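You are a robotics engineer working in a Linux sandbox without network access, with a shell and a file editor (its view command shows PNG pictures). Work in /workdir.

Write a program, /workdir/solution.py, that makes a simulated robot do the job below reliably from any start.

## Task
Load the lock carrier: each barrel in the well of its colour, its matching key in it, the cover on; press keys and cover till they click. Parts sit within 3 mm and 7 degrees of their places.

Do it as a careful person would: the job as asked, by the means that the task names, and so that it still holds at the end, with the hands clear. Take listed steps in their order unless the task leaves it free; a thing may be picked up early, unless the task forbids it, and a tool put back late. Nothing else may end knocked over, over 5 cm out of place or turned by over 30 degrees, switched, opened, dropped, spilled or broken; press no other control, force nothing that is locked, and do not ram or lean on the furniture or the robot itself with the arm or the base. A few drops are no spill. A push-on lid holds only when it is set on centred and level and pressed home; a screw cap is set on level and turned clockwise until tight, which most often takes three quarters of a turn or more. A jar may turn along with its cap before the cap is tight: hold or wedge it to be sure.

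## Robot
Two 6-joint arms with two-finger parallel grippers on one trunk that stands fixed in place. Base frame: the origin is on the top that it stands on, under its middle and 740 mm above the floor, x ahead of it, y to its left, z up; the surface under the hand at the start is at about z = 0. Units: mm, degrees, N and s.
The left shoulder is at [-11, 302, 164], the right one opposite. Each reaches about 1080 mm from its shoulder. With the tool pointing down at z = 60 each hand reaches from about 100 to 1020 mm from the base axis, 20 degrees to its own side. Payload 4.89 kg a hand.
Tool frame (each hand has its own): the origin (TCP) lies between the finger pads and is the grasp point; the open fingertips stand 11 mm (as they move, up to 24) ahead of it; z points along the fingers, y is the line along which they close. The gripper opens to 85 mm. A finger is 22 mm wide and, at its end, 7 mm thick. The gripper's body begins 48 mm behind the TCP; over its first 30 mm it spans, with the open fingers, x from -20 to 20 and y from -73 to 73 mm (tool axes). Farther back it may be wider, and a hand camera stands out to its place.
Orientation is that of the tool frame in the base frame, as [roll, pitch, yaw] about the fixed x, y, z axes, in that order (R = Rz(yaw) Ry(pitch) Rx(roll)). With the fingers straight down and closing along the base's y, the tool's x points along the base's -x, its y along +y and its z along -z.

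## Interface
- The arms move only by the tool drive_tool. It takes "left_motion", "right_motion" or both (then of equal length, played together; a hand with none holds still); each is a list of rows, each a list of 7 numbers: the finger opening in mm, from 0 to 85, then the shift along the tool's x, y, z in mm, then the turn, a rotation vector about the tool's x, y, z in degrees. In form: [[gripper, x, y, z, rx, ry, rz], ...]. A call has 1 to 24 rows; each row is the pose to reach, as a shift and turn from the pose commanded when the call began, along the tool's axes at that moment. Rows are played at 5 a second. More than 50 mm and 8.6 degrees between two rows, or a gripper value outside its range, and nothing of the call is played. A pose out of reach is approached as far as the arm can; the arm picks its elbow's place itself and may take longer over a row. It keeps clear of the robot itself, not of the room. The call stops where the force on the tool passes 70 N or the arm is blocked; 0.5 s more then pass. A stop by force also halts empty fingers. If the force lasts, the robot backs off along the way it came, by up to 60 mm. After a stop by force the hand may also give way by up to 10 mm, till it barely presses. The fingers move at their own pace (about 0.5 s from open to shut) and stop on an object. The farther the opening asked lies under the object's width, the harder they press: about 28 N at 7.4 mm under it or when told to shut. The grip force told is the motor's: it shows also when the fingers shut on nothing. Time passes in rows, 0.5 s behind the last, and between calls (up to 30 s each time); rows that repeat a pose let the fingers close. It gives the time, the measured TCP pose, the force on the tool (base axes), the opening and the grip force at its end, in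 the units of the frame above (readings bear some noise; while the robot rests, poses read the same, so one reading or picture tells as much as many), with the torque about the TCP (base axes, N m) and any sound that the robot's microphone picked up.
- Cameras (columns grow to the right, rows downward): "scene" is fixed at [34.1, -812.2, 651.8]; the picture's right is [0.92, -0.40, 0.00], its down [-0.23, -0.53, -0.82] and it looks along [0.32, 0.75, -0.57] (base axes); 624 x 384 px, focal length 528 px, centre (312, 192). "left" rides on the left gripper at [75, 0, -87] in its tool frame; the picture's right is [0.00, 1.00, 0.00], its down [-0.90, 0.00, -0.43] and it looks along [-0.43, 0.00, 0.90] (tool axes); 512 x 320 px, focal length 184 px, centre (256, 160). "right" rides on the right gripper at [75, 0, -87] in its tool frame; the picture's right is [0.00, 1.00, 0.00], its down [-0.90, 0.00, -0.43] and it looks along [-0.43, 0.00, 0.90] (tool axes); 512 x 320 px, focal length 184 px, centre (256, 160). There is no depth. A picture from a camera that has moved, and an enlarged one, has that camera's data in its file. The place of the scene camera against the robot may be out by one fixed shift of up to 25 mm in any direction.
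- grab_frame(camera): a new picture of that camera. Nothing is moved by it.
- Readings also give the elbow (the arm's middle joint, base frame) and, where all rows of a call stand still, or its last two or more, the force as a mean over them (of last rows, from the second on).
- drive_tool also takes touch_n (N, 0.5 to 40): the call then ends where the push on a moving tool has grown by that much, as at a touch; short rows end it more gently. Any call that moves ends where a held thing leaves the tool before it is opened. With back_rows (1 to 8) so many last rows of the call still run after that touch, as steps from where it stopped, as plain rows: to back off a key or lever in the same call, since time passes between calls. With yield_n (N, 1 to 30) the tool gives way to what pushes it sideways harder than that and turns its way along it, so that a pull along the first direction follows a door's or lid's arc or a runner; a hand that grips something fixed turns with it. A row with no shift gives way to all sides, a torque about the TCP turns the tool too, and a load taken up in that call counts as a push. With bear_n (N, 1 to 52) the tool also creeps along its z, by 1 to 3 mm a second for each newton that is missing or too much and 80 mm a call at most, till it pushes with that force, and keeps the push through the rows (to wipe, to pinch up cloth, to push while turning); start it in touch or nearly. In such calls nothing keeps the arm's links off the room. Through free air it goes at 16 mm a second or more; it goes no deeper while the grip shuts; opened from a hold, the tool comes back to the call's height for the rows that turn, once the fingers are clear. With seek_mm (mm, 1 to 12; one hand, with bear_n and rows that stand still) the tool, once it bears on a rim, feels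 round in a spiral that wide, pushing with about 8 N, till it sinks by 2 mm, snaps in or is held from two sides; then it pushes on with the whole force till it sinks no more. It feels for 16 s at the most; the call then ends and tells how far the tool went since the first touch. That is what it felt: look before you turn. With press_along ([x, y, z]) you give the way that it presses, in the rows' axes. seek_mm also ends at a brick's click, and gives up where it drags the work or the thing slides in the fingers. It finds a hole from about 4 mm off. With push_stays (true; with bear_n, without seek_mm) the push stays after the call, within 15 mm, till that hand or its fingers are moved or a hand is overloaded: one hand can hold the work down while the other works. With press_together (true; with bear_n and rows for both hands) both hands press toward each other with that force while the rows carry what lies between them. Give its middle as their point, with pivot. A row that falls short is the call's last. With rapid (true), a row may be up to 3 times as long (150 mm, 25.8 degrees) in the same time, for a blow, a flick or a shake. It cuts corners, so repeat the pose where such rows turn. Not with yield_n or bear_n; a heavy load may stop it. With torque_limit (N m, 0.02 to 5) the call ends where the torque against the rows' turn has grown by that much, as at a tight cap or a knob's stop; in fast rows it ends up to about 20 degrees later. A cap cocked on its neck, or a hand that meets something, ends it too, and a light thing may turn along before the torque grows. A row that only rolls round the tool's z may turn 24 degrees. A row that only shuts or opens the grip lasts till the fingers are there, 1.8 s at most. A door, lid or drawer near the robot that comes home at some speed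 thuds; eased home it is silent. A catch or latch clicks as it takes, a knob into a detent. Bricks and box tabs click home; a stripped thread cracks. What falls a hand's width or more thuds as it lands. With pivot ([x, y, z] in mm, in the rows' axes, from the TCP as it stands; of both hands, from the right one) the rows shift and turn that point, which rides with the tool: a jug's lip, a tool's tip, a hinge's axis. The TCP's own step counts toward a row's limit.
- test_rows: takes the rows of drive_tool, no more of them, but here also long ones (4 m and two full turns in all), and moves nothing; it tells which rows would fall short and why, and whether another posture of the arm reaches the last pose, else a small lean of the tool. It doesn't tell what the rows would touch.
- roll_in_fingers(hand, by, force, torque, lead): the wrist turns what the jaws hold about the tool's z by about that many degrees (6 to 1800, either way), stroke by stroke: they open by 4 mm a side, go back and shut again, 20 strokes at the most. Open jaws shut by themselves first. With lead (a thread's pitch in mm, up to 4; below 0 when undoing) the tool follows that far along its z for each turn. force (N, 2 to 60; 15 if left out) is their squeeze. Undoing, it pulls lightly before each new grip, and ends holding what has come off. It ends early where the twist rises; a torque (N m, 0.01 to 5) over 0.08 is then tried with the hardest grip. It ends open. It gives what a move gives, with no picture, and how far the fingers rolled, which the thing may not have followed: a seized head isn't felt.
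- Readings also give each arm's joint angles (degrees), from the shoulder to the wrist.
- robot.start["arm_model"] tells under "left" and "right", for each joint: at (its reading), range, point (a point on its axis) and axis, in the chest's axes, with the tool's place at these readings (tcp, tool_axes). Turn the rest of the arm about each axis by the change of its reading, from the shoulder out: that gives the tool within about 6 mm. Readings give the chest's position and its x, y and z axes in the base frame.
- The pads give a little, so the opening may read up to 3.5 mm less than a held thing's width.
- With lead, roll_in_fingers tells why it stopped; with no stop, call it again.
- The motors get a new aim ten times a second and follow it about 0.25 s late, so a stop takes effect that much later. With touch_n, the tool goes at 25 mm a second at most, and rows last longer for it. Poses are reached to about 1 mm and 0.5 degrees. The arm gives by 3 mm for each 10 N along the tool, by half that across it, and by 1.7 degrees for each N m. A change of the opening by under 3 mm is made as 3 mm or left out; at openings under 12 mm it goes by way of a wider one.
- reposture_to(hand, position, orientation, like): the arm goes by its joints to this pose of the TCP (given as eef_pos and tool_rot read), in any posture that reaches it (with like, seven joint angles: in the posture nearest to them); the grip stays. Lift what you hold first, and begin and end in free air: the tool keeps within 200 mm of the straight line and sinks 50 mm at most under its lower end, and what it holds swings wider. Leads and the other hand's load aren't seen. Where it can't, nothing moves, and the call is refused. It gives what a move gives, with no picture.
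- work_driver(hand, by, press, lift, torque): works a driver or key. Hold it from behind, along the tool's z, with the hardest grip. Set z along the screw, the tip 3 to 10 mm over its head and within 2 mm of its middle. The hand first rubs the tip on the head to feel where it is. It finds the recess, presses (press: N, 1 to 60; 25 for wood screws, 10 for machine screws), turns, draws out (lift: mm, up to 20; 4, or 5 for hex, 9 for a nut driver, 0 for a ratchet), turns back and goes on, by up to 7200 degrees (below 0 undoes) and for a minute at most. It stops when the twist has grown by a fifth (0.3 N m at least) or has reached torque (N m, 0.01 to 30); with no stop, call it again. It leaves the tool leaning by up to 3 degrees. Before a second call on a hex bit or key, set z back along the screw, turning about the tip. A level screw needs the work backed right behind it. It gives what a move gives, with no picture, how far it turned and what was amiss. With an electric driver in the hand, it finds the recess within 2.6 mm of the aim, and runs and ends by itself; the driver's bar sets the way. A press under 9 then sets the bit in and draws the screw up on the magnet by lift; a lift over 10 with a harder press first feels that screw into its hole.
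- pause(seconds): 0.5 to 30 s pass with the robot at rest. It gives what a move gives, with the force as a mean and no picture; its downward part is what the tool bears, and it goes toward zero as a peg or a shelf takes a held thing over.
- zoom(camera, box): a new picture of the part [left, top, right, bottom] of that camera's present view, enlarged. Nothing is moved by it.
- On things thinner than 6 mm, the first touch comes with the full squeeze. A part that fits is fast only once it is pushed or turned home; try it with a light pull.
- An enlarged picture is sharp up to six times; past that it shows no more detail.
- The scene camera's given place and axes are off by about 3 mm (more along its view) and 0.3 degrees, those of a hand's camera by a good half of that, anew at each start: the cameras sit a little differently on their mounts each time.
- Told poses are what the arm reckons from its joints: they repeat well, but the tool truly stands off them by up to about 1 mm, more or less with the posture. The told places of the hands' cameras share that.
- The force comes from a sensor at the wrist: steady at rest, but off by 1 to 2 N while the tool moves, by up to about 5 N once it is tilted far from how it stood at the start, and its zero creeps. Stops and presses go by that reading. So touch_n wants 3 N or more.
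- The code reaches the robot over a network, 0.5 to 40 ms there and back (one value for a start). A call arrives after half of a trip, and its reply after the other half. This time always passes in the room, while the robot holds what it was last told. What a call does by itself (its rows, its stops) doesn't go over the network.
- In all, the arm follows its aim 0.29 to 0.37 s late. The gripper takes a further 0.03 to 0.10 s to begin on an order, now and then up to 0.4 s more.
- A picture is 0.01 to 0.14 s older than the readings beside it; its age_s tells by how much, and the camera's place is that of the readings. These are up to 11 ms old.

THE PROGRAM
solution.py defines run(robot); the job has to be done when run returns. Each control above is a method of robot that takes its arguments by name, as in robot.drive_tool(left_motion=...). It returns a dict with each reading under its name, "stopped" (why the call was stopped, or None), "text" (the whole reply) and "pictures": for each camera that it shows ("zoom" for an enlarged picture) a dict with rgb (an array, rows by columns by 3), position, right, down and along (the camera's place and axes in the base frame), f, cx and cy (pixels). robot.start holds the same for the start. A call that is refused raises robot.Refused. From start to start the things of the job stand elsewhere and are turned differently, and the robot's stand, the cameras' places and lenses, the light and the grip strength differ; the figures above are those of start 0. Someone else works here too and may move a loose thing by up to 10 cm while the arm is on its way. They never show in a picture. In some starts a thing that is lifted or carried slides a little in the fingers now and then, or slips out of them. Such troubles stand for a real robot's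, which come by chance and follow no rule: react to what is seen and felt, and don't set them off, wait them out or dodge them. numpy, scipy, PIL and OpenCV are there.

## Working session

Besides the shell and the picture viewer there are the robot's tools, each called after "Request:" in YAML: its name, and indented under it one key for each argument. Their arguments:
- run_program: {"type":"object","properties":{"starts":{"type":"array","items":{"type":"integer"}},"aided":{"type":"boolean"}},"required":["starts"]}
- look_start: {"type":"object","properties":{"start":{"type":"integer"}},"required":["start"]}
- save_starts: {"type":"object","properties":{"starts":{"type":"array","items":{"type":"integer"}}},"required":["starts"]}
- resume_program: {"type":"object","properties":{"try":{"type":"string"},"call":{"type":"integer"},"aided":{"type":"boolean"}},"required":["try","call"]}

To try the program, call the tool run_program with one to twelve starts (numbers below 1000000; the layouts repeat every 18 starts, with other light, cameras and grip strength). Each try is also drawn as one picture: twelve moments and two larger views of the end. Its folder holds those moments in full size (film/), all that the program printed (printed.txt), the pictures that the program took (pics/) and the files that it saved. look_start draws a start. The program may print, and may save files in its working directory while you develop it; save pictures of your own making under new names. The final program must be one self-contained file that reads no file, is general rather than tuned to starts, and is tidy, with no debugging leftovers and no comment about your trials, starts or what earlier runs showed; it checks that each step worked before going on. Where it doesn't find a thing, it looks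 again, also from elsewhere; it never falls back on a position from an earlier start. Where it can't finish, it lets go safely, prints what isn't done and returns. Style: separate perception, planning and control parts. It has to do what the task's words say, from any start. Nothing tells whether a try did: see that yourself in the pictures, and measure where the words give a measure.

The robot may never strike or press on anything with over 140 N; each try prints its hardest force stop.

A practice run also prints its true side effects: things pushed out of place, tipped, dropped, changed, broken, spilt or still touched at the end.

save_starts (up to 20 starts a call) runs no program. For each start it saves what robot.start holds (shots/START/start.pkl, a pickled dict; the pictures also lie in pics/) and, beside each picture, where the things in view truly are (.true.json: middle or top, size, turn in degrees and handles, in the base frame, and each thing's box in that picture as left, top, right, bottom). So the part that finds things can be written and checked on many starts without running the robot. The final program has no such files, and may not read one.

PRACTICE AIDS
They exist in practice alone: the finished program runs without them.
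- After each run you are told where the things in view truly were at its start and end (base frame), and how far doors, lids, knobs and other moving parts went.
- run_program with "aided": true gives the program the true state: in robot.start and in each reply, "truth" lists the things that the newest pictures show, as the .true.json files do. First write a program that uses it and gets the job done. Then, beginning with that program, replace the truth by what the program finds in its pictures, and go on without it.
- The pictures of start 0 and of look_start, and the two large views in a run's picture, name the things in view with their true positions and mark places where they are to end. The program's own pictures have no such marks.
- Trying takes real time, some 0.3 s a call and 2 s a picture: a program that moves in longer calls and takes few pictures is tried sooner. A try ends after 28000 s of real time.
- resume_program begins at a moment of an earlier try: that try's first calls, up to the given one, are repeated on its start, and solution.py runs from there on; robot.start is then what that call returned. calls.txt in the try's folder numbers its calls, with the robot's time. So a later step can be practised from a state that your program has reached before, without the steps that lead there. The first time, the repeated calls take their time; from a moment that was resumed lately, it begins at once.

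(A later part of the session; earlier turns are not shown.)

Request:
run_program:
  starts: [242,260,261,262,263,264,265,266,267,268,269,270]
  aided: true

```text
start 242: the program ran to its end; ended at 922 s after 533 calls; force stops 0; side effects: none; picture: runs/034_start242/film.png
truly, at the start (base frame, mm): lock carrier middle [268.0, -16.0, 17.0], turned 26.0 degrees; red lock barrel middle [219.0, 273.0, 30.0], turned 116.0 degrees; blue lock barrel middle [280.0, 123.0, 21.0], turned 137.0 degrees; green lock barrel middle [264.0, 222.0, 30.0], turned 81.0 degrees; yellow lock barrel middle [119.0, 269.0, 7.0], turned -123.0 degrees; purple lock barrel middle [148.0, 133.0, 21.0], turned -142.0 degrees; white lock barrel middle [377.0, 172.0, 30.0], turned 94.0 degrees; red door key middle [332.0, -168.0, 32.0], turned -81.0 degrees; clear carrier cover middle [384.0, 321.0, 37.0], turned -178.0 degrees; comb binder closing lever middle [870.0, -341.0, 259.0], turned to -0.0 degrees (shut 0.0, open 60.0); heavy stapler lever middle [761.0, 200.0, 370.0], turned to -0.0 degrees (shut 0.0, open 72.0); binding comb middle [759.0, -100.0, 150.0], turned 90.0 degrees; binding comb middle [786.0, -100.0, 150.0], turned 90.0 degrees; comb binder lever middle [770.0, -530.0, 382.0], turned to -0.0 degrees (shut 0.0, open 72.0); comb binder middle [889.0, -530.0, 201.0], turned 90.0 degrees; comb tray middle [800.0, -100.0, 153.0], turned 90.0 degrees
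truly, at the end (base frame, mm): lock carrier middle [268.0, -16.0, 17.0], turned 26.0 degrees; red lock barrel middle [187.0, -56.0, 37.0], turned 27.0 degrees; blue lock barrel middle [219.0, -40.0, 37.0], turned 27.0 degrees; green lock barrel middle [251.0, -24.0, 37.0], turned 27.0 degrees; yellow lock barrel middle [284.0, -8.0, 37.0], turned 26.0 degrees; purple lock barrel middle [316.0, 8.0, 37.0], turned 27.0 degrees; white lock barrel middle [348.0, 25.0, 37.0], turned 26.0 degrees; red door key middle [183.0, -49.0, 59.0], turned -154.0 degrees; blue door key middle [216.0, -33.0, 59.0], turned -154.0 degrees; green door key middle [248.0, -17.0, 59.0], turned -154.0 degrees; yellow door key middle [280.0, -1.0, 59.0], turned -154.0 degrees; purple door key middle [312.0, 15.0, 59.0], turned 27.0 degrees; white door key middle [344.0, 32.0, 59.0], turned 26.0 degrees; clear carrier cover middle [268.0, -16.0, 63.0], turned 27.0 degrees
truly, parts that move: comb binder closing lever turns from 0 (shut) to 60 (open) degrees: -0 at the start, -0 to -0 on the way, -0 at the end; heavy stapler lever turns from 0 (shut) to 72 (open) degrees: -0 at the start, -0 to -0 on the way, -0 at the end; comb binder lever turns from 0 (shut) to 72 (open) degrees: -0 at the start, -0 to -0 on the way, -0 at the end; seal press lever turns from 0 (shut) to 72 (open) degrees: -0 at the start, -0 to -0 on the way, -0 at the end
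yellow barrel: the right arm stopped in row 14 (right hand): the held thing left the tool; the commanded pose is now the measured one
The carrier is loaded.
calls 533 cpu 338

start 260: the program ran to its end; ended at 838 s after 495 calls; force stops 0; side effects: none; picture: runs/034_start260/film.png
truly, at the start (base frame, mm): lock carrier middle [268.0, -16.0, 17.0], turned 26.0 degrees; red lock barrel middle [219.0, 272.0, 30.0], turned 116.0 degrees; blue lock barrel middle [280.0, 123.0, 21.0], turned 137.0 degrees; green lock barrel middle [265.0, 222.0, 30.0], turned 81.0 degrees; yellow lock barrel middle [119.0, 269.0, 7.0], turned -123.0 degrees; purple lock barrel middle [148.0, 133.0, 21.0], turned -142.0 degrees; white lock barrel middle [378.0, 172.0, 30.0], turned 94.0 degrees; red door key middle [332.0, -168.0, 32.0], turned -81.0 degrees; blue door key middle [277.0, -177.0, 32.0], turned -81.0 degrees; green door key middle [229.0, -229.0, 32.0], turned -81.0 degrees; yellow door key middle [339.0, -211.0, 32.0], turned -81.0 degrees; purple door key middle [221.0, -186.0, 32.0], turned -81.0 degrees; white door key middle [284.0, -220.0, 32.0], turned -81.0 degrees; clear carrier cover middle [384.0, 321.0, 37.0], turned -178.0 degrees; heavy stapler lever middle [761.0, 200.0, 370.0], turned to -0.0 degrees (shut 0.0, open 72.0); lock carrier leaflet middle [513.0, -14.0, 133.0], turned -90.0 degrees
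truly, at the end (base frame, mm): lock carrier middle [268.0, -16.0, 17.0], turned 26.0 degrees; red lock barrel middle [187.0, -55.0, 37.0], turned 26.0 degrees; blue lock barrel middle [220.0, -40.0, 37.0], turned 25.0 degrees; green lock barrel middle [252.0, -23.0, 37.0], turned 26.0 degrees; yellow lock barrel middle [284.0, -8.0, 37.0], turned 26.0 degrees; purple lock barrel middle [317.0, 8.0, 37.0], turned 25.0 degrees; white lock barrel middle [349.0, 25.0, 37.0], turned 25.0 degrees; red door key middle [184.0, -48.0, 59.0], turned 26.0 degrees; blue door key middle [217.0, -32.0, 59.0], turned 26.0 degrees; green door key middle [249.0, -16.0, 60.0], turned 25.0 degrees; yellow door key middle [281.0, 0.0, 59.0], turned 26.0 degrees; purple door key middle [313.0, 16.0, 59.0], turned 26.0 degrees; white door key middle [345.0, 32.0, 59.0], turned 26.0 degrees; clear carrier cover middle [268.0, -16.0, 63.0], turned 26.0 degrees
truly, parts that move: heavy stapler lever turns from 0 (shut) to 72 (open) degrees: -0 at the start, -0 to -0 on the way, -0 at the end; seal press lever turns from 0 (shut) to 72 (open) degrees: -0 at the start, -0 to -0 on the way, -0 at the end
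red barrel: the left arm finds no way
The carrier is loaded.
calls 495 cpu 280

start 261: the program ran to its end; ended at 767 s after 481 calls; force stops 0; side effects: none; picture: runs/034_start261/film.png
truly, at the start (base frame, mm): lock carrier middle [233.0, -114.0, 17.0], turned 11.0 degrees; red lock barrel middle [180.0, 31.0, 7.0], turned -68.0 degrees; blue lock barrel middle [319.0, 142.0, 30.0], turned -179.0 degrees; green lock barrel middle [401.0, -7.0, 21.0], turned -166.0 degrees; yellow lock barrel middle [279.0, 26.0, 7.0], turned -28.0 degrees; purple lock barrel middle [278.0, 105.0, 30.0], turned 161.0 degrees; white lock barrel middle [404.0, 154.0, 30.0], turned -149.0 degrees; red door key middle [350.0, -316.0, 32.0], turned -120.0 degrees; green door key middle [231.0, -298.0, 32.0], turned -120.0 degrees; yellow door key middle [328.0, -354.0, 32.0], turned -120.0 degrees; white door key middle [280.0, -326.0, 32.0], turned -120.0 degrees; clear carrier cover middle [309.0, 234.0, 37.0], turned -9.0 degrees; heavy stapler lever middle [811.0, 100.0, 370.0], turned to -0.0 degrees (shut 0.0, open 72.0); comb binder lever middle [820.0, -630.0, 382.0], turned to -0.0 degrees (shut 0.0, open 72.0); lock carrier leaflet middle [583.0, -152.0, 133.0], turned -90.0 degrees; staple strip middle [840.0, -1.0, 148.0], turned 90.0 degrees
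truly, at the end (base frame, mm): lock carrier middle [233.0, -114.0, 17.0], turned 11.0 degrees; red lock barrel middle [145.0, -131.0, 37.0], turned 10.0 degrees; blue lock barrel middle [180.0, -124.0, 37.0], turned 10.0 degrees; green lock barrel middle [216.0, -118.0, 37.0], turned 10.0 degrees; yellow lock barrel middle [251.0, -111.0, 37.0], turned 10.0 degrees; purple lock barrel middle [287.0, -104.0, 37.0], turned 11.0 degrees; white lock barrel middle [322.0, -98.0, 37.0], turned 10.0 degrees; red door key middle [144.0, -123.0, 59.0], turned -170.0 degrees; blue door key middle [179.0, -116.0, 59.0], turned -169.0 degrees; green door key middle [214.0, -110.0, 59.0], turned -170.0 degrees; yellow door key middle [250.0, -103.0, 59.0], turned -169.0 degrees; purple door key middle [285.0, -97.0, 59.0], turned -170.0 degrees; white door key middle [321.0, -90.0, 59.0], turned -170.0 degrees; clear carrier cover middle [233.0, -114.0, 63.0], turned 11.0 degrees
truly, parts that move: heavy stapler lever turns from 0 (shut) to 72 (open) degrees: -0 at the start, -0 to -0 on the way, -0 at the end; comb binder lever turns from 0 (shut) to 72 (open) degrees: -0 at the start, -0 to -0 on the way, -0 at the end
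The carrier is loaded.
calls 481 cpu 215

start 262: the program ran to its end; ended at 590 s after 402 calls; force stops 0; side effects: none; picture: runs/034_start262/film.png
truly, at the start (base frame, mm): lock carrier middle [281.0, -145.0, 17.0], turned -159.0 degrees; red lock barrel middle [355.0, 80.0, 30.0], turned -94.0 degrees; blue lock barrel middle [404.0, -16.0, 21.0], turned 60.0 degrees; yellow lock barrel middle [426.0, 106.0, 30.0], turned 144.0 degrees; purple lock barrel middle [381.0, 160.0, 30.0], turned -43.0 degrees; red door key middle [308.0, -297.0, 32.0], turned -84.0 degrees; blue door key middle [253.0, -303.0, 32.0], turned -84.0 degrees; green door key middle [202.0, -353.0, 32.0], turned -84.0 degrees; yellow door key middle [313.0, -341.0, 32.0], turned -84.0 degrees; purple door key middle [197.0, -309.0, 32.0], turned -84.0 degrees; white door key middle [257.0, -347.0, 32.0], turned -84.0 degrees; clear carrier cover middle [277.0, 208.0, 56.0], turned 20.0 degrees; lock carrier leaflet middle [588.0, -63.0, 133.0], turned -90.0 degrees; heavy stapler lever middle [811.0, 100.0, 370.0], turned to -0.0 degrees (shut 0.0, open 72.0); key board middle [255.0, -325.0, 15.0], turned -84.0 degrees; barrel board middle [297.0, 153.0, 5.0], turned -70.0 degrees
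truly, at the end (base frame, mm): lock carrier middle [281.0, -145.0, 17.0], turned -159.0 degrees; red lock barrel middle [365.0, -111.0, 37.0], turned -159.0 degrees; blue lock barrel middle [331.0, -124.0, 37.0], turned -161.0 degrees; green lock barrel middle [299.0, -138.0, 37.0], turned -158.0 degrees; yellow lock barrel middle [265.0, -151.0, 37.0], turned -158.0 degrees; purple lock barrel middle [231.0, -164.0, 37.0], turned -160.0 degrees; red door key middle [367.0, -119.0, 59.0], turned -159.0 degrees; blue door key middle [334.0, -132.0, 59.0], turned -159.0 degrees; green door key middle [302.0, -145.0, 59.0], turned 22.0 degrees; yellow door key middle [268.0, -158.0, 59.0], turned -159.0 degrees; purple door key middle [234.0, -172.0, 59.0], turned -159.0 degrees; clear carrier cover middle [281.0, -145.0, 63.0], turned 22.0 degrees
truly, parts that move: heavy stapler lever turns from 0 (shut) to 72 (open) degrees: -0 at the start, -0 to -0 on the way, -0 at the end; comb binder lever turns from 0 (shut) to 72 (open) degrees: -0 at the start, -0 to -0 on the way, -0 at the end
The carrier is loaded.
calls 402 cpu 156

start 263: the program ran to its end; ended at 801 s after 472 calls; force stops 0; side effects: none; picture: runs/034_start263/film.png
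truly, at the start (base frame, mm): lock carrier middle [272.0, -95.0, 17.0], turned -29.0 degrees; red lock barrel middle [198.0, 158.0, 30.0], turned -159.0 degrees; blue lock barrel middle [282.0, 37.0, 21.0], turned -118.0 degrees; green lock barrel middle [154.0, 172.0, 30.0], turned -81.0 degrees; yellow lock barrel middle [363.0, 42.0, 21.0], turned -85.0 degrees; purple lock barrel middle [185.0, 109.0, 30.0], turned -98.0 degrees; white lock barrel middle [369.0, 206.0, 30.0], turned -38.0 degrees; clear carrier cover middle [168.0, 276.0, 37.0], turned -176.0 degrees; heavy stapler lever middle [761.0, 150.0, 370.0], turned to -0.0 degrees (shut 0.0, open 72.0); staple strip middle [780.0, 150.0, 240.0], turned 90.0 degrees; comb binder lever middle [769.0, -580.0, 382.0], turned to -0.0 degrees (shut 0.0, open 72.0); comb binder closing lever middle [870.0, -391.0, 259.0], turned to -0.0 degrees (shut 0.0, open 60.0); lock carrier leaflet middle [557.0, -92.0, 133.0], turned -87.0 degrees; staple strip middle [790.0, 49.0, 148.0], turned 90.0 degrees; staple strip middle [790.0, 29.0, 148.0], turned 90.0 degrees; comb binder middle [889.0, -580.0, 201.0], turned 90.0 degrees
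truly, at the end (base frame, mm): lock carrier middle [269.0, -94.0, 17.0], turned -28.0 degrees; red lock barrel middle [189.0, -53.0, 37.0], turned -28.0 degrees; blue lock barrel middle [220.0, -69.0, 37.0], turned -28.0 degrees; green lock barrel middle [253.0, -87.0, 37.0], turned -28.0 degrees; yellow lock barrel middle [284.0, -103.0, 37.0], turned -28.0 degrees; purple lock barrel middle [317.0, -120.0, 37.0], turned -28.0 degrees; white lock barrel middle [348.0, -137.0, 37.0], turned -29.0 degrees; green door key middle [257.0, -79.0, 59.0], turned -28.0 degrees; yellow door key middle [287.0, -96.0, 59.0], turned -28.0 degrees; purple door key middle [321.0, -113.0, 59.0], turned -28.0 degrees; white door key middle [352.0, -130.0, 59.0], turned -29.0 degrees; clear carrier cover middle [269.0, -94.0, 63.0], turned 152.0 degrees
truly, parts that move: heavy stapler lever turns from 0 (shut) to 72 (open) degrees: -0 at the start, -0 to -0 on the way, -0 at the end; comb binder lever turns from 0 (shut) to 72 (open) degrees: -0 at the start, -0 to -0 on the way, -0 at the end; comb binder closing lever turns from 0 (shut) to 60 (open) degrees: -0 at the start, -0 to -0 on the way, -0 at the end; seal press lever turns from 0 (shut) to 72 (open) degrees: -0 at the start, -0 to -0 on the way, -0 at the end
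red barrel: it is not seen in its place
The carrier is loaded.
calls 472 cpu 257

start 264: the program ran to its end; ended at 1886 s after 917 calls; force stops 0; side effects: none; picture: runs/034_start264/film.png
truly, at the start (base frame, mm): lock carrier middle [204.0, -127.0, 17.0], turned -152.0 degrees; red lock barrel middle [252.0, 166.0, 30.0], turned -7.0 degrees; blue lock barrel middle [198.0, 125.0, 30.0], turned 42.0 degrees; green lock barrel middle [422.0, 8.0, 21.0], turned 102.0 degrees; yellow lock barrel middle [412.0, 140.0, 30.0], turned 60.0 degrees; purple lock barrel middle [394.0, 79.0, 30.0], turned 17.0 degrees; white lock barrel middle [342.0, 17.0, 21.0], turned 91.0 degrees; red door key middle [338.0, -289.0, 32.0], turned -95.0 degrees; blue door key middle [283.0, -284.0, 32.0], turned -95.0 degrees; green door key middle [223.0, -323.0, 32.0], turned -95.0 degrees; yellow door key middle [335.0, -333.0, 32.0], turned -95.0 degrees; purple door key middle [227.0, -279.0, 32.0], turned -95.0 degrees; white door key middle [279.0, -328.0, 32.0], turned -95.0 degrees; clear carrier cover middle [290.0, 242.0, 37.0], turned 178.0 degrees; lock carrier leaflet middle [579.0, -93.0, 133.0], turned -89.0 degrees; comb binder lever middle [819.0, -630.0, 382.0], turned to -0.0 degrees (shut 0.0, open 72.0)
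truly, at the end (base frame, mm): lock carrier middle [204.0, -127.0, 17.0], turned -152.0 degrees; red lock barrel middle [283.0, -85.0, 37.0], turned -153.0 degrees; blue lock barrel middle [251.0, -102.0, 37.0], turned -152.0 degrees; green lock barrel middle [220.0, -118.0, 37.0], turned -154.0 degrees; yellow lock barrel middle [188.0, -135.0, 37.0], turned -154.0 degrees; purple lock barrel middle [156.0, -152.0, 37.0], turned -152.0 degrees; white lock barrel middle [124.0, -169.0, 37.0], turned -152.0 degrees; red door key middle [287.0, -92.0, 59.0], turned -152.0 degrees; blue door key middle [255.0, -109.0, 59.0], turned -152.0 degrees; green door key middle [223.0, -126.0, 59.0], turned -153.0 degrees; yellow door key middle [191.0, -142.0, 60.0], turned -152.0 degrees; purple door key middle [159.0, -159.0, 59.0], turned -152.0 degrees; white door key middle [128.0, -176.0, 59.0], turned -152.0 degrees; clear carrier cover middle [204.0, -127.0, 63.0], turned 28.0 degrees
truly, parts that move: comb binder lever turns from 0 (shut) to 72 (open) degrees: -0 at the start, -0 to -0 on the way, -0 at the end
blue barrel: it is not seen in its place
blue barrel: the left arm finds no way
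blue barrel: the left arm finds no way
blue barrel: it is no longer where it was
blue barrel: it is no longer where it was
blue barrel: the fingers did not get hold of it
blue barrel: it is no longer where it was
white barrel: the left arm finds no way
blue barrel: it is no longer where it was
blue barrel: the fingers did not get hold of it
The carrier is loaded.
calls 917 cpu 955

start 265: the program ran to its end; ended at 645 s after 425 calls; force stops 0; side effects: none; picture: runs/034_start265/film.png
truly, at the start (base frame, mm): lock carrier middle [319.0, -83.0, 17.0], turned -8.0 degrees; red lock barrel middle [366.0, 75.0, 30.0], turned -16.0 degrees; blue lock barrel middle [304.0, 75.0, 30.0], turned 98.0 degrees; green lock barrel middle [397.0, 25.0, 21.0], turned 170.0 degrees; purple lock barrel middle [439.0, 123.0, 30.0], turned -116.0 degrees; white lock barrel middle [441.0, 67.0, 30.0], turned -14.0 degrees; red door key middle [365.0, -312.0, 32.0], turned -87.0 degrees; blue door key middle [309.0, -316.0, 32.0], turned -87.0 degrees; green door key middle [255.0, -363.0, 32.0], turned -87.0 degrees; yellow door key middle [367.0, -356.0, 32.0], turned -87.0 degrees; purple door key middle [253.0, -319.0, 32.0], turned -87.0 degrees; white door key middle [311.0, -359.0, 32.0], turned -87.0 degrees; clear carrier cover middle [302.0, 219.0, 37.0], turned -11.0 degrees; staple strip middle [840.0, -1.0, 148.0], turned 90.0 degrees; staple strip middle [840.0, -21.0, 148.0], turned 90.0 degrees; lock carrier leaflet middle [590.0, -209.0, 133.0], turned -95.0 degrees
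truly, at the end (base frame, mm): lock carrier middle [319.0, -83.0, 17.0], turned -8.0 degrees; red lock barrel middle [231.0, -70.0, 37.0], turned -8.0 degrees; blue lock barrel middle [266.0, -76.0, 37.0], turned -9.0 degrees; green lock barrel middle [302.0, -81.0, 37.0], turned -8.0 degrees; yellow lock barrel middle [337.0, -87.0, 37.0], turned -8.0 degrees; purple lock barrel middle [373.0, -92.0, 37.0], turned -8.0 degrees; white lock barrel middle [409.0, -97.0, 37.0], turned -8.0 degrees; red door key middle [232.0, -62.0, 59.0], turned 172.0 degrees; blue door key middle [267.0, -68.0, 59.0], turned -8.0 degrees; green door key middle [303.0, -73.0, 59.0], turned -9.0 degrees; yellow door key middle [338.0, -79.0, 59.0], turned -8.0 degrees; purple door key middle [374.0, -84.0, 59.0], turned -8.0 degrees; white door key middle [410.0, -89.0, 59.0], turned -9.0 degrees; clear carrier cover middle [319.0, -83.0, 63.0], turned -8.0 degrees
The carrier is loaded.
calls 425 cpu 173

start 266: the program ran to its end; ended at 859 s after 520 calls; force stops 0; side effects: none; picture: runs/034_start266/film.png
truly, at the start (base frame, mm): lock carrier middle [277.0, -119.0, 17.0], turned -134.0 degrees; red lock barrel middle [436.0, -13.0, 21.0], turned 55.0 degrees; blue lock barrel middle [166.0, 149.0, 7.0], turned -94.0 degrees; green lock barrel middle [242.0, 65.0, 30.0], turned -135.0 degrees; yellow lock barrel middle [345.0, 28.0, 21.0], turned -85.0 degrees; purple lock barrel middle [165.0, 83.0, 7.0], turned -85.0 degrees; white lock barrel middle [424.0, 105.0, 30.0], turned -95.0 degrees; red door key middle [333.0, -340.0, 32.0], turned -102.0 degrees; blue door key middle [279.0, -328.0, 32.0], turned -102.0 degrees; green door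 key middle [214.0, -359.0, 32.0], turned -102.0 degrees; yellow door key middle [324.0, -383.0, 32.0], turned -102.0 degrees; purple door key middle [224.0, -316.0, 32.0], turned -102.0 degrees; white door key middle [269.0, -371.0, 32.0], turned -102.0 degrees; clear carrier cover middle [339.0, 228.0, 37.0], turned -163.0 degrees; lock carrier leaflet middle [584.0, 14.0, 133.0], turned -90.0 degrees; barrel board middle [320.0, 140.0, 5.0], turned -90.0 degrees
truly, at the end (base frame, mm): lock carrier middle [277.0, -119.0, 17.0], turned -134.0 degrees; red lock barrel middle [339.0, -54.0, 37.0], turned -133.0 degrees; blue lock barrel middle [314.0, -80.0, 37.0], turned -133.0 degrees; green lock barrel middle [290.0, -106.0, 37.0], turned -134.0 degrees; yellow lock barrel middle [265.0, -133.0, 37.0], turned -133.0 degrees; purple lock barrel middle [239.0, -158.0, 37.0], turned -135.0 degrees; white lock barrel middle [215.0, -184.0, 37.0], turned -134.0 degrees; red door key middle [345.0, -59.0, 59.0], turned -133.0 degrees; blue door key middle [320.0, -85.0, 59.0], turned -133.0 degrees; green door key middle [295.0, -111.0, 59.0], turned -134.0 degrees; yellow door key middle [270.0, -138.0, 59.0], turned -134.0 degrees; purple door key middle [245.0, -164.0, 59.0], turned -134.0 degrees; white door key middle [220.0, -189.0, 59.0], turned -134.0 degrees; clear carrier cover middle [277.0, -119.0, 63.0], turned -134.0 degrees
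blue barrel: the left arm finds no way
The carrier is loaded.
calls 520 cpu 270

start 267: the program ran to its end; ended at 1070 s after 612 calls; force stops 0; side effects: none; picture: runs/034_start267/film.png
truly, at the start (base frame, mm): lock carrier middle [219.0, -9.0, 17.0], turned -139.0 degrees; red lock barrel middle [171.0, 184.0, 7.0], turned -90.0 degrees; blue lock barrel middle [224.0, 238.0, 30.0], turned 2.0 degrees; green lock barrel middle [436.0, 235.0, 30.0], turned 49.0 degrees; yellow lock barrel middle [347.0, 107.0, 7.0], turned 7.0 degrees; purple lock barrel middle [402.0, 81.0, 21.0], turned -98.0 degrees; white lock barrel middle [329.0, 231.0, 30.0], turned -23.0 degrees; red door key middle [321.0, -234.0, 32.0], turned -92.0 degrees; blue door key middle [265.0, -232.0, 32.0], turned -92.0 degrees; yellow door key middle [320.0, -278.0, 32.0], turned -92.0 degrees; white door key middle [264.0, -276.0, 32.0], turned -92.0 degrees; clear carrier cover middle [287.0, 332.0, 37.0], turned 0.0 degrees; lock carrier leaflet middle [573.0, -101.0, 133.0], turned -89.0 degrees; binding comb middle [809.0, -100.0, 150.0], turned 90.0 degrees; heavy stapler lever middle [811.0, 200.0, 370.0], turned to -0.0 degrees (shut 0.0, open 72.0); binding comb middle [836.0, -100.0, 150.0], turned 90.0 degrees
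truly, at the end (base frame, mm): lock carrier middle [219.0, -9.0, 17.0], turned -139.0 degrees; red lock barrel middle [288.0, 49.0, 37.0], turned -139.0 degrees; blue lock barrel middle [260.0, 26.0, 37.0], turned -140.0 degrees; green lock barrel middle [233.0, 3.0, 37.0], turned -138.0 degrees; yellow lock barrel middle [206.0, -21.0, 37.0], turned -139.0 degrees; purple lock barrel middle [178.0, -45.0, 37.0], turned -139.0 degrees; white lock barrel middle [151.0, -68.0, 37.0], turned -140.0 degrees; red door key middle [293.0, 43.0, 59.0], turned -139.0 degrees; blue door key middle [265.0, 20.0, 59.0], turned -139.0 degrees; green door key middle [238.0, -3.0, 59.0], turned -140.0 degrees; yellow door key middle [211.0, -27.0, 59.0], turned -139.0 degrees; purple door key middle [184.0, -51.0, 59.0], turned -139.0 degrees; white door key middle [156.0, -74.0, 59.0], turned -139.0 degrees; clear carrier cover middle [219.0, -9.0, 63.0], turned -139.0 degrees
truly, parts that move: heavy stapler lever turns from 0 (shut) to 72 (open) degrees: -0 at the start, -0 to -0 on the way, -0 at the end
blue barrel: the right arm stopped in row 5 (right hand): the held thing left the tool; the commanded pose is now the measured one
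cover: it slipped out of the fingers
The carrier is loaded.
calls 612 cpu 372

start 268: the program ran to its end; ended at 754 s after 473 calls; force stops 0; side effects: none; picture: runs/034_start268/film.png
truly, at the start (base frame, mm): lock carrier middle [246.0, -102.0, 17.0], turned 136.0 degrees; red lock barrel middle [294.0, 110.0, 30.0], turned -100.0 degrees; blue lock barrel middle [386.0, 17.0, 7.0], turned -40.0 degrees; green lock barrel middle [394.0, 82.0, 30.0], turned -63.0 degrees; yellow lock barrel middle [272.0, 153.0, 30.0], turned 87.0 degrees; purple lock barrel middle [174.0, 142.0, 7.0], turned -90.0 degrees; white lock barrel middle [221.0, 75.0, 30.0], turned -147.0 degrees; red door key middle [333.0, -291.0, 32.0], turned -64.0 degrees; blue door key middle [282.0, -315.0, 32.0], turned -64.0 degrees; green door key middle [251.0, -379.0, 32.0], turned -64.0 degrees; yellow door key middle [352.0, -331.0, 32.0], turned -64.0 degrees; purple door key middle [232.0, -340.0, 32.0], turned -64.0 degrees; white door key middle [301.0, -355.0, 32.0], turned -64.0 degrees; clear carrier cover middle [304.0, 216.0, 37.0], turned 6.0 degrees; lock carrier leaflet middle [576.0, -196.0, 133.0], turned -90.0 degrees; key board middle [292.0, -335.0, 15.0], turned -64.0 degrees
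truly, at the end (base frame, mm): lock carrier middle [246.0, -102.0, 17.0], turned 136.0 degrees; red lock barrel middle [312.0, -164.0, 37.0], turned 137.0 degrees; blue lock barrel middle [285.0, -140.0, 37.0], turned 137.0 degrees; green lock barrel middle [260.0, -115.0, 37.0], turned 137.0 degrees; yellow lock barrel middle [234.0, -90.0, 37.0], turned 137.0 degrees; purple lock barrel middle [208.0, -65.0, 37.0], turned 138.0 degrees; white lock barrel middle [181.0, -40.0, 37.0], turned 137.0 degrees; red door key middle [306.0, -170.0, 59.0], turned -44.0 degrees; blue door key middle [280.0, -146.0, 59.0], turned -44.0 degrees; green door key middle [254.0, -120.0, 59.0], turned -43.0 degrees; yellow door key middle [228.0, -96.0, 59.0], turned -44.0 degrees; purple door key middle [202.0, -71.0, 59.0], turned -44.0 degrees; white door key middle [176.0, -46.0, 59.0], turned -44.0 degrees; clear carrier cover middle [246.0, -102.0, 63.0], turned -44.0 degrees
purple barrel: the left arm finds no way
The carrier is loaded.
calls 473 cpu 218

start 269: the program ran to its end; ended at 766 s after 493 calls; force stops 0; side effects: none; picture: runs/034_start269/film.png
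truly, at the start (base frame, mm): lock carrier middle [247.0, -103.0, 17.0], turned 5.0 degrees; red lock barrel middle [244.0, 146.0, 30.0], turned -8.0 degrees; blue lock barrel middle [435.0, 80.0, 30.0], turned -57.0 degrees; green lock barrel middle [327.0, -5.0, 21.0], turned -110.0 degrees; yellow lock barrel middle [159.0, 182.0, 7.0], turned -51.0 degrees; purple lock barrel middle [231.0, 18.0, 7.0], turned 20.0 degrees; white lock barrel middle [362.0, 62.0, 30.0], turned -150.0 degrees; red door key middle [362.0, -324.0, 32.0], turned -103.0 degrees; blue door key middle [307.0, -312.0, 32.0], turned -103.0 degrees; green door key middle [243.0, -343.0, 32.0], turned -103.0 degrees; yellow door key middle [352.0, -367.0, 32.0], turned -103.0 degrees; purple door key middle [253.0, -300.0, 32.0], turned -103.0 degrees; white door key middle [298.0, -355.0, 32.0], turned -103.0 degrees; clear carrier cover middle [407.0, 212.0, 37.0], turned 175.0 degrees; lock carrier leaflet middle [561.0, -214.0, 133.0], turned -100.0 degrees; key board middle [303.0, -333.0, 15.0], turned -103.0 degrees
truly, at the end (base frame, mm): lock carrier middle [247.0, -103.0, 17.0], turned 5.0 degrees; red lock barrel middle [157.0, -112.0, 37.0], turned 5.0 degrees; blue lock barrel middle [192.0, -108.0, 37.0], turned 5.0 degrees; green lock barrel middle [228.0, -105.0, 37.0], turned 6.0 degrees; yellow lock barrel middle [264.0, -102.0, 37.0], turned 5.0 degrees; purple lock barrel middle [300.0, -99.0, 37.0], turned 5.0 degrees; white lock barrel middle [336.0, -95.0, 37.0], turned 5.0 degrees; red door key middle [156.0, -104.0, 59.0], turned -175.0 degrees; blue door key middle [192.0, -100.0, 59.0], turned -174.0 degrees; green door key middle [227.0, -97.0, 59.0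], turned -175.0 degrees; yellow door key middle [263.0, -94.0, 59.0], turned -175.0 degrees; purple door key middle [299.0, -91.0, 59.0], turned -175.0 degrees; white door key middle [335.0, -87.0, 59.0], turned -175.0 degrees; clear carrier cover middle [247.0, -103.0, 63.0], turned 5.0 degrees
truly, parts that move: heavy stapler lever turns from 0 (shut) to 72 (open) degrees: -0 at the start, -0 to -0 on the way, -0 at the end; seal press lever turns from 0 (shut) to 72 (open) degrees: -0 at the start, -0 to -0 on the way, -0 at the end
The carrier is loaded.
calls 493 cpu 196

start 270: the program ran to its end; ended at 638 s after 422 calls; force stops 0; side effects: none; picture: runs/034_start270/film.png
truly, at the start (base frame, mm): lock carrier middle [277.0, -73.0, 17.0], turned 134.0 degrees; red lock barrel middle [220.0, 118.0, 30.0], turned 54.0 degrees; blue lock barrel middle [216.0, 170.0, 30.0], turned 55.0 degrees; green lock barrel middle [350.0, 87.0, 30.0], turned -159.0 degrees; yellow lock barrel middle [255.0, 223.0, 30.0], turned -153.0 degrees; purple lock barrel middle [272.0, 154.0, 30.0], turned -153.0 degrees; white lock barrel middle [435.0, 149.0, 30.0], turned 45.0 degrees; red door key middle [308.0, -250.0, 32.0], turned -77.0 degrees; blue door key middle [253.0, -263.0, 32.0], turned -77.0 degrees; green door key middle [209.0, -318.0, 32.0], turned -77.0 degrees; yellow door key middle [318.0, -293.0, 32.0], turned -77.0 degrees; purple door key middle [199.0, -275.0, 32.0], turned -77.0 degrees; white door key middle [263.0, -306.0, 32.0], turned -77.0 degrees; clear carrier cover middle [422.0, 253.0, 37.0], turned 15.0 degrees; heavy stapler lever middle [811.0, 150.0, 370.0], turned to -0.0 degrees (shut 0.0,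 open 72.0); comb binder lever middle [820.0, -580.0, 382.0], turned to -0.0 degrees (shut 0.0, open 72.0)
truly, at the end (base frame, mm): lock carrier middle [277.0, -73.0, 17.0], turned 134.0 degrees; red lock barrel middle [340.0, -137.0, 37.0], turned 134.0 degrees; blue lock barrel middle [315.0, -111.0, 37.0], turned 135.0 degrees; green lock barrel middle [289.0, -86.0, 37.0], turned 134.0 degrees; yellow lock barrel middle [264.0, -60.0, 37.0], turned 134.0 degrees; purple lock barrel middle [239.0, -35.0, 37.0], turned 135.0 degrees; white lock barrel middle [214.0, -9.0, 37.0], turned 134.0 degrees; red door key middle [334.0, -143.0, 59.0], turned -46.0 degrees; blue door key middle [309.0, -117.0, 59.0], turned -46.0 degrees; green door key middle [284.0, -92.0, 59.0], turned -46.0 degrees; yellow door key middle [259.0, -66.0, 59.0], turned -46.0 degrees; purple door key middle [233.0, -40.0, 59.0], turned -46.0 degrees; white door key middle [209.0, -14.0, 59.0], turned -46.0 degrees; clear carrier cover middle [277.0, -73.0, 63.0], turned -46.0 degrees
truly, parts that move: heavy stapler lever turns from 0 (shut) to 72 (open) degrees: -0 at the start, -0 to -0 on the way, -0 at the end; comb binder lever turns from 0 (shut) to 72 (open) degrees: -0 at the start, -0 to -0 on the way, -0 at the end
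The carrier is loaded.
calls 422 cpu 175
```

```bash
cd /workdir; grep -c LEANT runs/034_*/log.txt | grep -v :0; grep -h EXCEPTION runs/034_*/log.txt | head -3; sed -n '/plan red barrel/,/plan blue barrel/p' runs/034_start263/log.txt | cut -c1-150 | head -48
```

```text
[51 t90] plan red barrel left cost 3.6 w 17 home True tilt-in-thing 0 goal [193.0, -52.0, 16.0] tool lean 0 cpu 1.7
[55 t119]       recognise error [0.3, -0.8, -0.5] lean 0/0
[55 t119]   place red barrel 0.70 [198.3, 157.2, 29.5] yaw -160 lean 0 seat -
[55 t119] plan red barrel left cost 1.4 w 17 home True tilt-in-thing 0 goal [193.0, -52.0, 16.0] tool lean 0 cpu 1.7
[59 t127]   feel False off [0.1, -0.1, 0.4] rot [0.1, -0.3, 0.2] f [-0.5, 0.2, 0.0] w 31.6 clicks 0
[60 t128]   grip 0 w 16.8 moved [-0.0, -0.0, 0.3] f [-0.2, 0.4, 0.2]
[66 t137]   held red barrel 0.65 SLID [0.3, -0.7, 1.4, 0.1, 0.6, 0.1]
[66 t137]       fit_held error [0.7, -0.0, -1.2] lean 1/0
[67 t137]   onward left cost 0.3 w 17 home True tilt-in-thing 1 goal [194.0, -53.0, 16.0] tool lean 1
[69 t142]   feel False off [0.5, 0.1, -0.1] rot [-0.0, 0.1, -0.3] f [-0.5, -0.3, -1.0] w 16.8 clicks 0
[70 t142]   held red barrel 0.65  [0.1, -0.1, -0.1, -0.0, -0.0, 0.3]
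[70 t142]       fit_held error [0.7, 0.2, -1.6] lean 0/0
[71 t142]   onward left cost 0.3 w 17 home True tilt-in-thing 1 goal [193.0, -52.0, 16.0] tool lean 1
[73 t146]   feel True off [0.5, -0.3, 21.3] rot [-0.0, -0.2, 0.0] f [1.2, 2.4, -1.7] w 16.8 clicks 0
[74 t165]   press 8 {'seek_mm': 3} moved [-4.4, 0.9, -17.2] f [12.4, -4.9, 3.9] clicks 0
[75 t167]   grip 24 w 24.1 moved [0.0, -0.1, 0.0] f [0.0, 0.3, -0.6]
[78 t170]   place red barrel 0.24 [192.6, -52.7, 35.5] yaw -28 lean 0 seat [-0.5, -0.5, -1.0, 0.2, -0.2, 0.6]
[78 t170] TROUBLE it is not seen in its place
[81 t172]   carrier [268.8, -95.8, 17.0] yaw -28 lean 0 [-3.0, -1.7, 0.7]
[82 t172]       fit_seated error [0.7, -1.6, -0.1] lean 0/0
[82 t172]   place red barrel 0.77 [189.7, -53.6, 36.9] yaw -28 lean 0 seat [0.3, -0.1, 0.4, 0.0, 0.1, -0.1]
[82 t172] plan blue barrel left cost 7.7 w 17 home True tilt-in-thing 0 goal [221.0, -70.0, 16.0] tool lean 0 cpu 2.2
```

```bash
cd /workdir && sed -n '/plan blue barrel/,/plan red key/p' runs/034_start264/log.txt | cut -c1-150 | grep -vE "weak (cover|white|yellow|blue key)|onward" | head -64
```

```text
[80 t142] plan blue barrel left cost 9.4 w 17 home True tilt-in-thing 15 goal [252.0, -101.0, 16.0] tool lean 15 cpu 1.9
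[85 t152]       recognise error [0.5, 0.1, 0.0] lean 90/90
[85 t152]   place cover 0.29 [290.5, 242.1, 37.0] yaw 178 lean 90 seat -
[86 t152]       recognise error [-0.1, 0.5, -0.5] lean 0/0
[86 t152]   place blue barrel 0.72 [197.9, 125.5, 29.5] yaw 42 lean 0 seat -
[86 t152] plan blue barrel left cost 6.7 w 17 home True tilt-in-thing 15 goal [252.0, -101.0, 16.0] tool lean 15 cpu 1.9
[90 t164]   feel False off [0.5, 0.5, 0.1] rot [0.0, -0.1, -0.0] f [-0.5, 0.2, 1.3] w 30.7 clicks 0
[91 t165]   grip 0 w 16.8 moved [0.3, 0.3, 0.1] f [-0.6, 0.3, 1.1]
[97 t177]   held blue barrel 0.66 SLID [-0.1, -0.3, 1.7, 0.1, -3.8, 0.7]
[97 t177]       fit_held error [0.6, -1.7, -2.6] lean 4/0
[100 t182]   feel False off [0.1, 0.6, -0.1] rot [0.0, -0.1, 0.1] f [0.2, -0.3, -1.1] w 16.8 clicks 0
[101 t182]   held blue barrel 0.68  [0.0, -0.0, -0.0, 0.0, 0.1, 0.2]
[101 t182]       fit_held error [0.3, -0.5, -2.3] lean 0/4
[104 t186]   feel True off [0.3, -0.7, 20.3] rot [-0.1, -0.0, -0.2] f [0.2, -1.2, -0.2] w 16.8 clicks 0
[105 t193]   STOPPED stopped in row 6 (left hand): it sank and bears again, or is held from two sides; the commanded pose is now the measured one
[105 t193]   press 8 {'seek_mm': 3} moved [3.0, -5.0, -6.9] f [1.0, -2.0, -0.3] clicks 0
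[106 t194]   grip 24 w 23.8 moved [0.0, 0.0, -0.1] f [0.2, -0.7, -0.1]
[109 t198]   place blue barrel 0.24 [251.5, -100.7, 36.5] yaw -152 lean 0 seat [0.2, -0.3, 0.0, 0.1, 0.0, -0.1]
[109 t198] TROUBLE it is not seen in its place
[113 t200]       fit_seated error [-2.6, 4.9, -6.0] lean 0/23
[113 t200]   place blue barrel 0.28 [251.4, -101.1, 41.0] yaw -152 lean 0 seat [0.2, -0.2, 4.5, 0.1, -0.0, 0.2]
[118 t207]   place blue barrel 0.22 [252.9, -100.7, 37.3] yaw -155 lean 0 seat [-0.7, -0.2, 0.8, 0.2, -0.0, -3.0]
[124 t212]       recognise error [13.3, 3.8, 3.5] lean 90/23
[125 t212]       recognise error [-0.4, 1.4, -0.0] lean 0/0
[125 t212]   place purple key 0.72 [226.6, -277.6, 32.0] yaw 85 lean 0 seat -
[128 t212]       recognise error [13.3, 3.8, 3.5] lean 90/23
[128 t212] visited (np.float64(272.40340835907233), np.float64(-140.76889682057848), 0) board [309.2, 155.0, 4.5] yaw 90 lean 0 leaflet [482.0, -92.0]
[133 t243]       recognise error [13.3, 4.0, 3.5] lean 90/23
[136 t243]       recognise error [13.5, 3.9, 3.5] lean 90/23
[136 t243] visited (np.float64(272.40340835907233), np.float64(-140.76889682057848), 100) board [309.2, 155.0, 4.5] yaw 90 lean 0 leaflet [482.0, -92.
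[143 t270]       recognise error [12.9, 3.1, 3.5] lean 90/23
[145 t270]       recognise error [13.1, 3.3, 3.5] lean 90/23
[145 t270] visited (np.float64(272.40340835907233), np.float64(-140.76889682057848), -100) board [309.2, 155.0, 4.5] yaw 90 lean 0 leaflet [482.0, -92
[151 t292]       recognise error [11.2, 8.3, 3.5] lean 90/23
[152 t292] visited (340, -60, 0) board [309.2, 155.0, 4.5] yaw 90 lean 0 leaflet [482.0, -92.0] missing ['blue barrel']
[157 t305]       recognise error [0.0, 0.9, -0.0] lean 90/90
[157 t305]   place cover 0.73 [290.0, 242.9, 37.0] yaw 178 lean 90 seat -
[158 t305] visited (320, 190, 0) board [308.1, 156.2, 4.5] yaw 90 lean 0 leaflet [482.0, -92.0] missing ['blue barrel']
[163 t310]       recognise error [4.3, -1.4, 12.6] lean 30/23
[163 t310]   place blue barrel 0.54 [258.3, -107.4, 59.6] yaw -155 lean 30 seat -
[165 t310]       recognise error [3.5, -1.7, 12.6] lean 30/23
[166 t310]       recognise error [3.5, -1.8, 12.6] lean 30/23
[166 t310] visited (320, -290, 0) board [310.2, 154.4, 4.5] yaw 90 lean 0 leaflet [482.0, -92.0] missing []
[166 t310] plan blue barrel left cost 7.7 w 17 home True tilt-in-thing 15 goal [252.0, -101.0, 16.0] tool lean 15 cpu 1.5
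[170 t337]       recognise error [-12.5, -8.4, 3.5] lean 90/23
[170 t337]   weak blue barrel 0.38 [260.0, -115.0, 72.0]
[170 t337]   place blue barrel 0.38 [241.5, -114.4, 50.5] yaw 118 lean 90 seat -
[170 t337] plan blue barrel right cost 18.1 w 17 home True tilt-in-thing 30 goal [252.0, -101.0, 16.0] tool lean 30 cpu 0.5
[183 t360]   calibrate 3 [0.99, -0.47, 1.53, 0.0, 0.0, -0.0] 0.13
[183 t360]   carrier [203.3, -126.6, 17.0] yaw -152 lean 0 [1.3, -0.4, 0.2]
[187 t364]       recognise error [1.7, 5.7, -5.9] lean 90/23
[187 t364]   weak blue barrel 0.30 [254.0, -108.0, 51.0]
[187 t364]   place blue barrel 0.30 [255.7, -100.3, 41.1] yaw -38 lean 90 seat -
[187 t364] plan blue barrel left cost 17.2 w 33 home False tilt-in-thing 45 goal [240.0, 0.0, 0.0] tool lean 45 cpu 3.4
[189 t377] TROUBLE the left arm finds no way
[189 t377] plan blue barrel left cost 16.8 w 33 home False tilt-in-thing 60 goal [300.0, 90.0, 9.0] tool lean 60 cpu 3.2
[189 t377] TROUBLE the left arm finds no way
[189 t377] plan blue barrel left cost 18.1 w 33 home False tilt-in-thing 75 goal [300.0, 90.0, 9.0] tool lean 75 cpu 3.0
[193 t388]   weak blue barrel 0.23 [247.0, -112.0, 41.0]
[193 t388] TROUBLE it is no longer where it was
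[198 t398]       fit_seated error [-2.3, 4.5, -1.7] lean 0/23
[198 t398]   place blue barrel 0.29 [251.7, -101.5, 45.3] yaw -152 lean 0 seat [0.2, -0.1, 8.8, 0.1, -0.0, -0.0]
[203 t406]   place blue barrel 0.22 [252.9, -100.8, 37.2] yaw -155 lean 0 seat [-0.7, -0.3, 0.7, 0.1, -0.0, -3.1]
[206 t411]   GONE cover [890.0, 19.0, 44.0]
```

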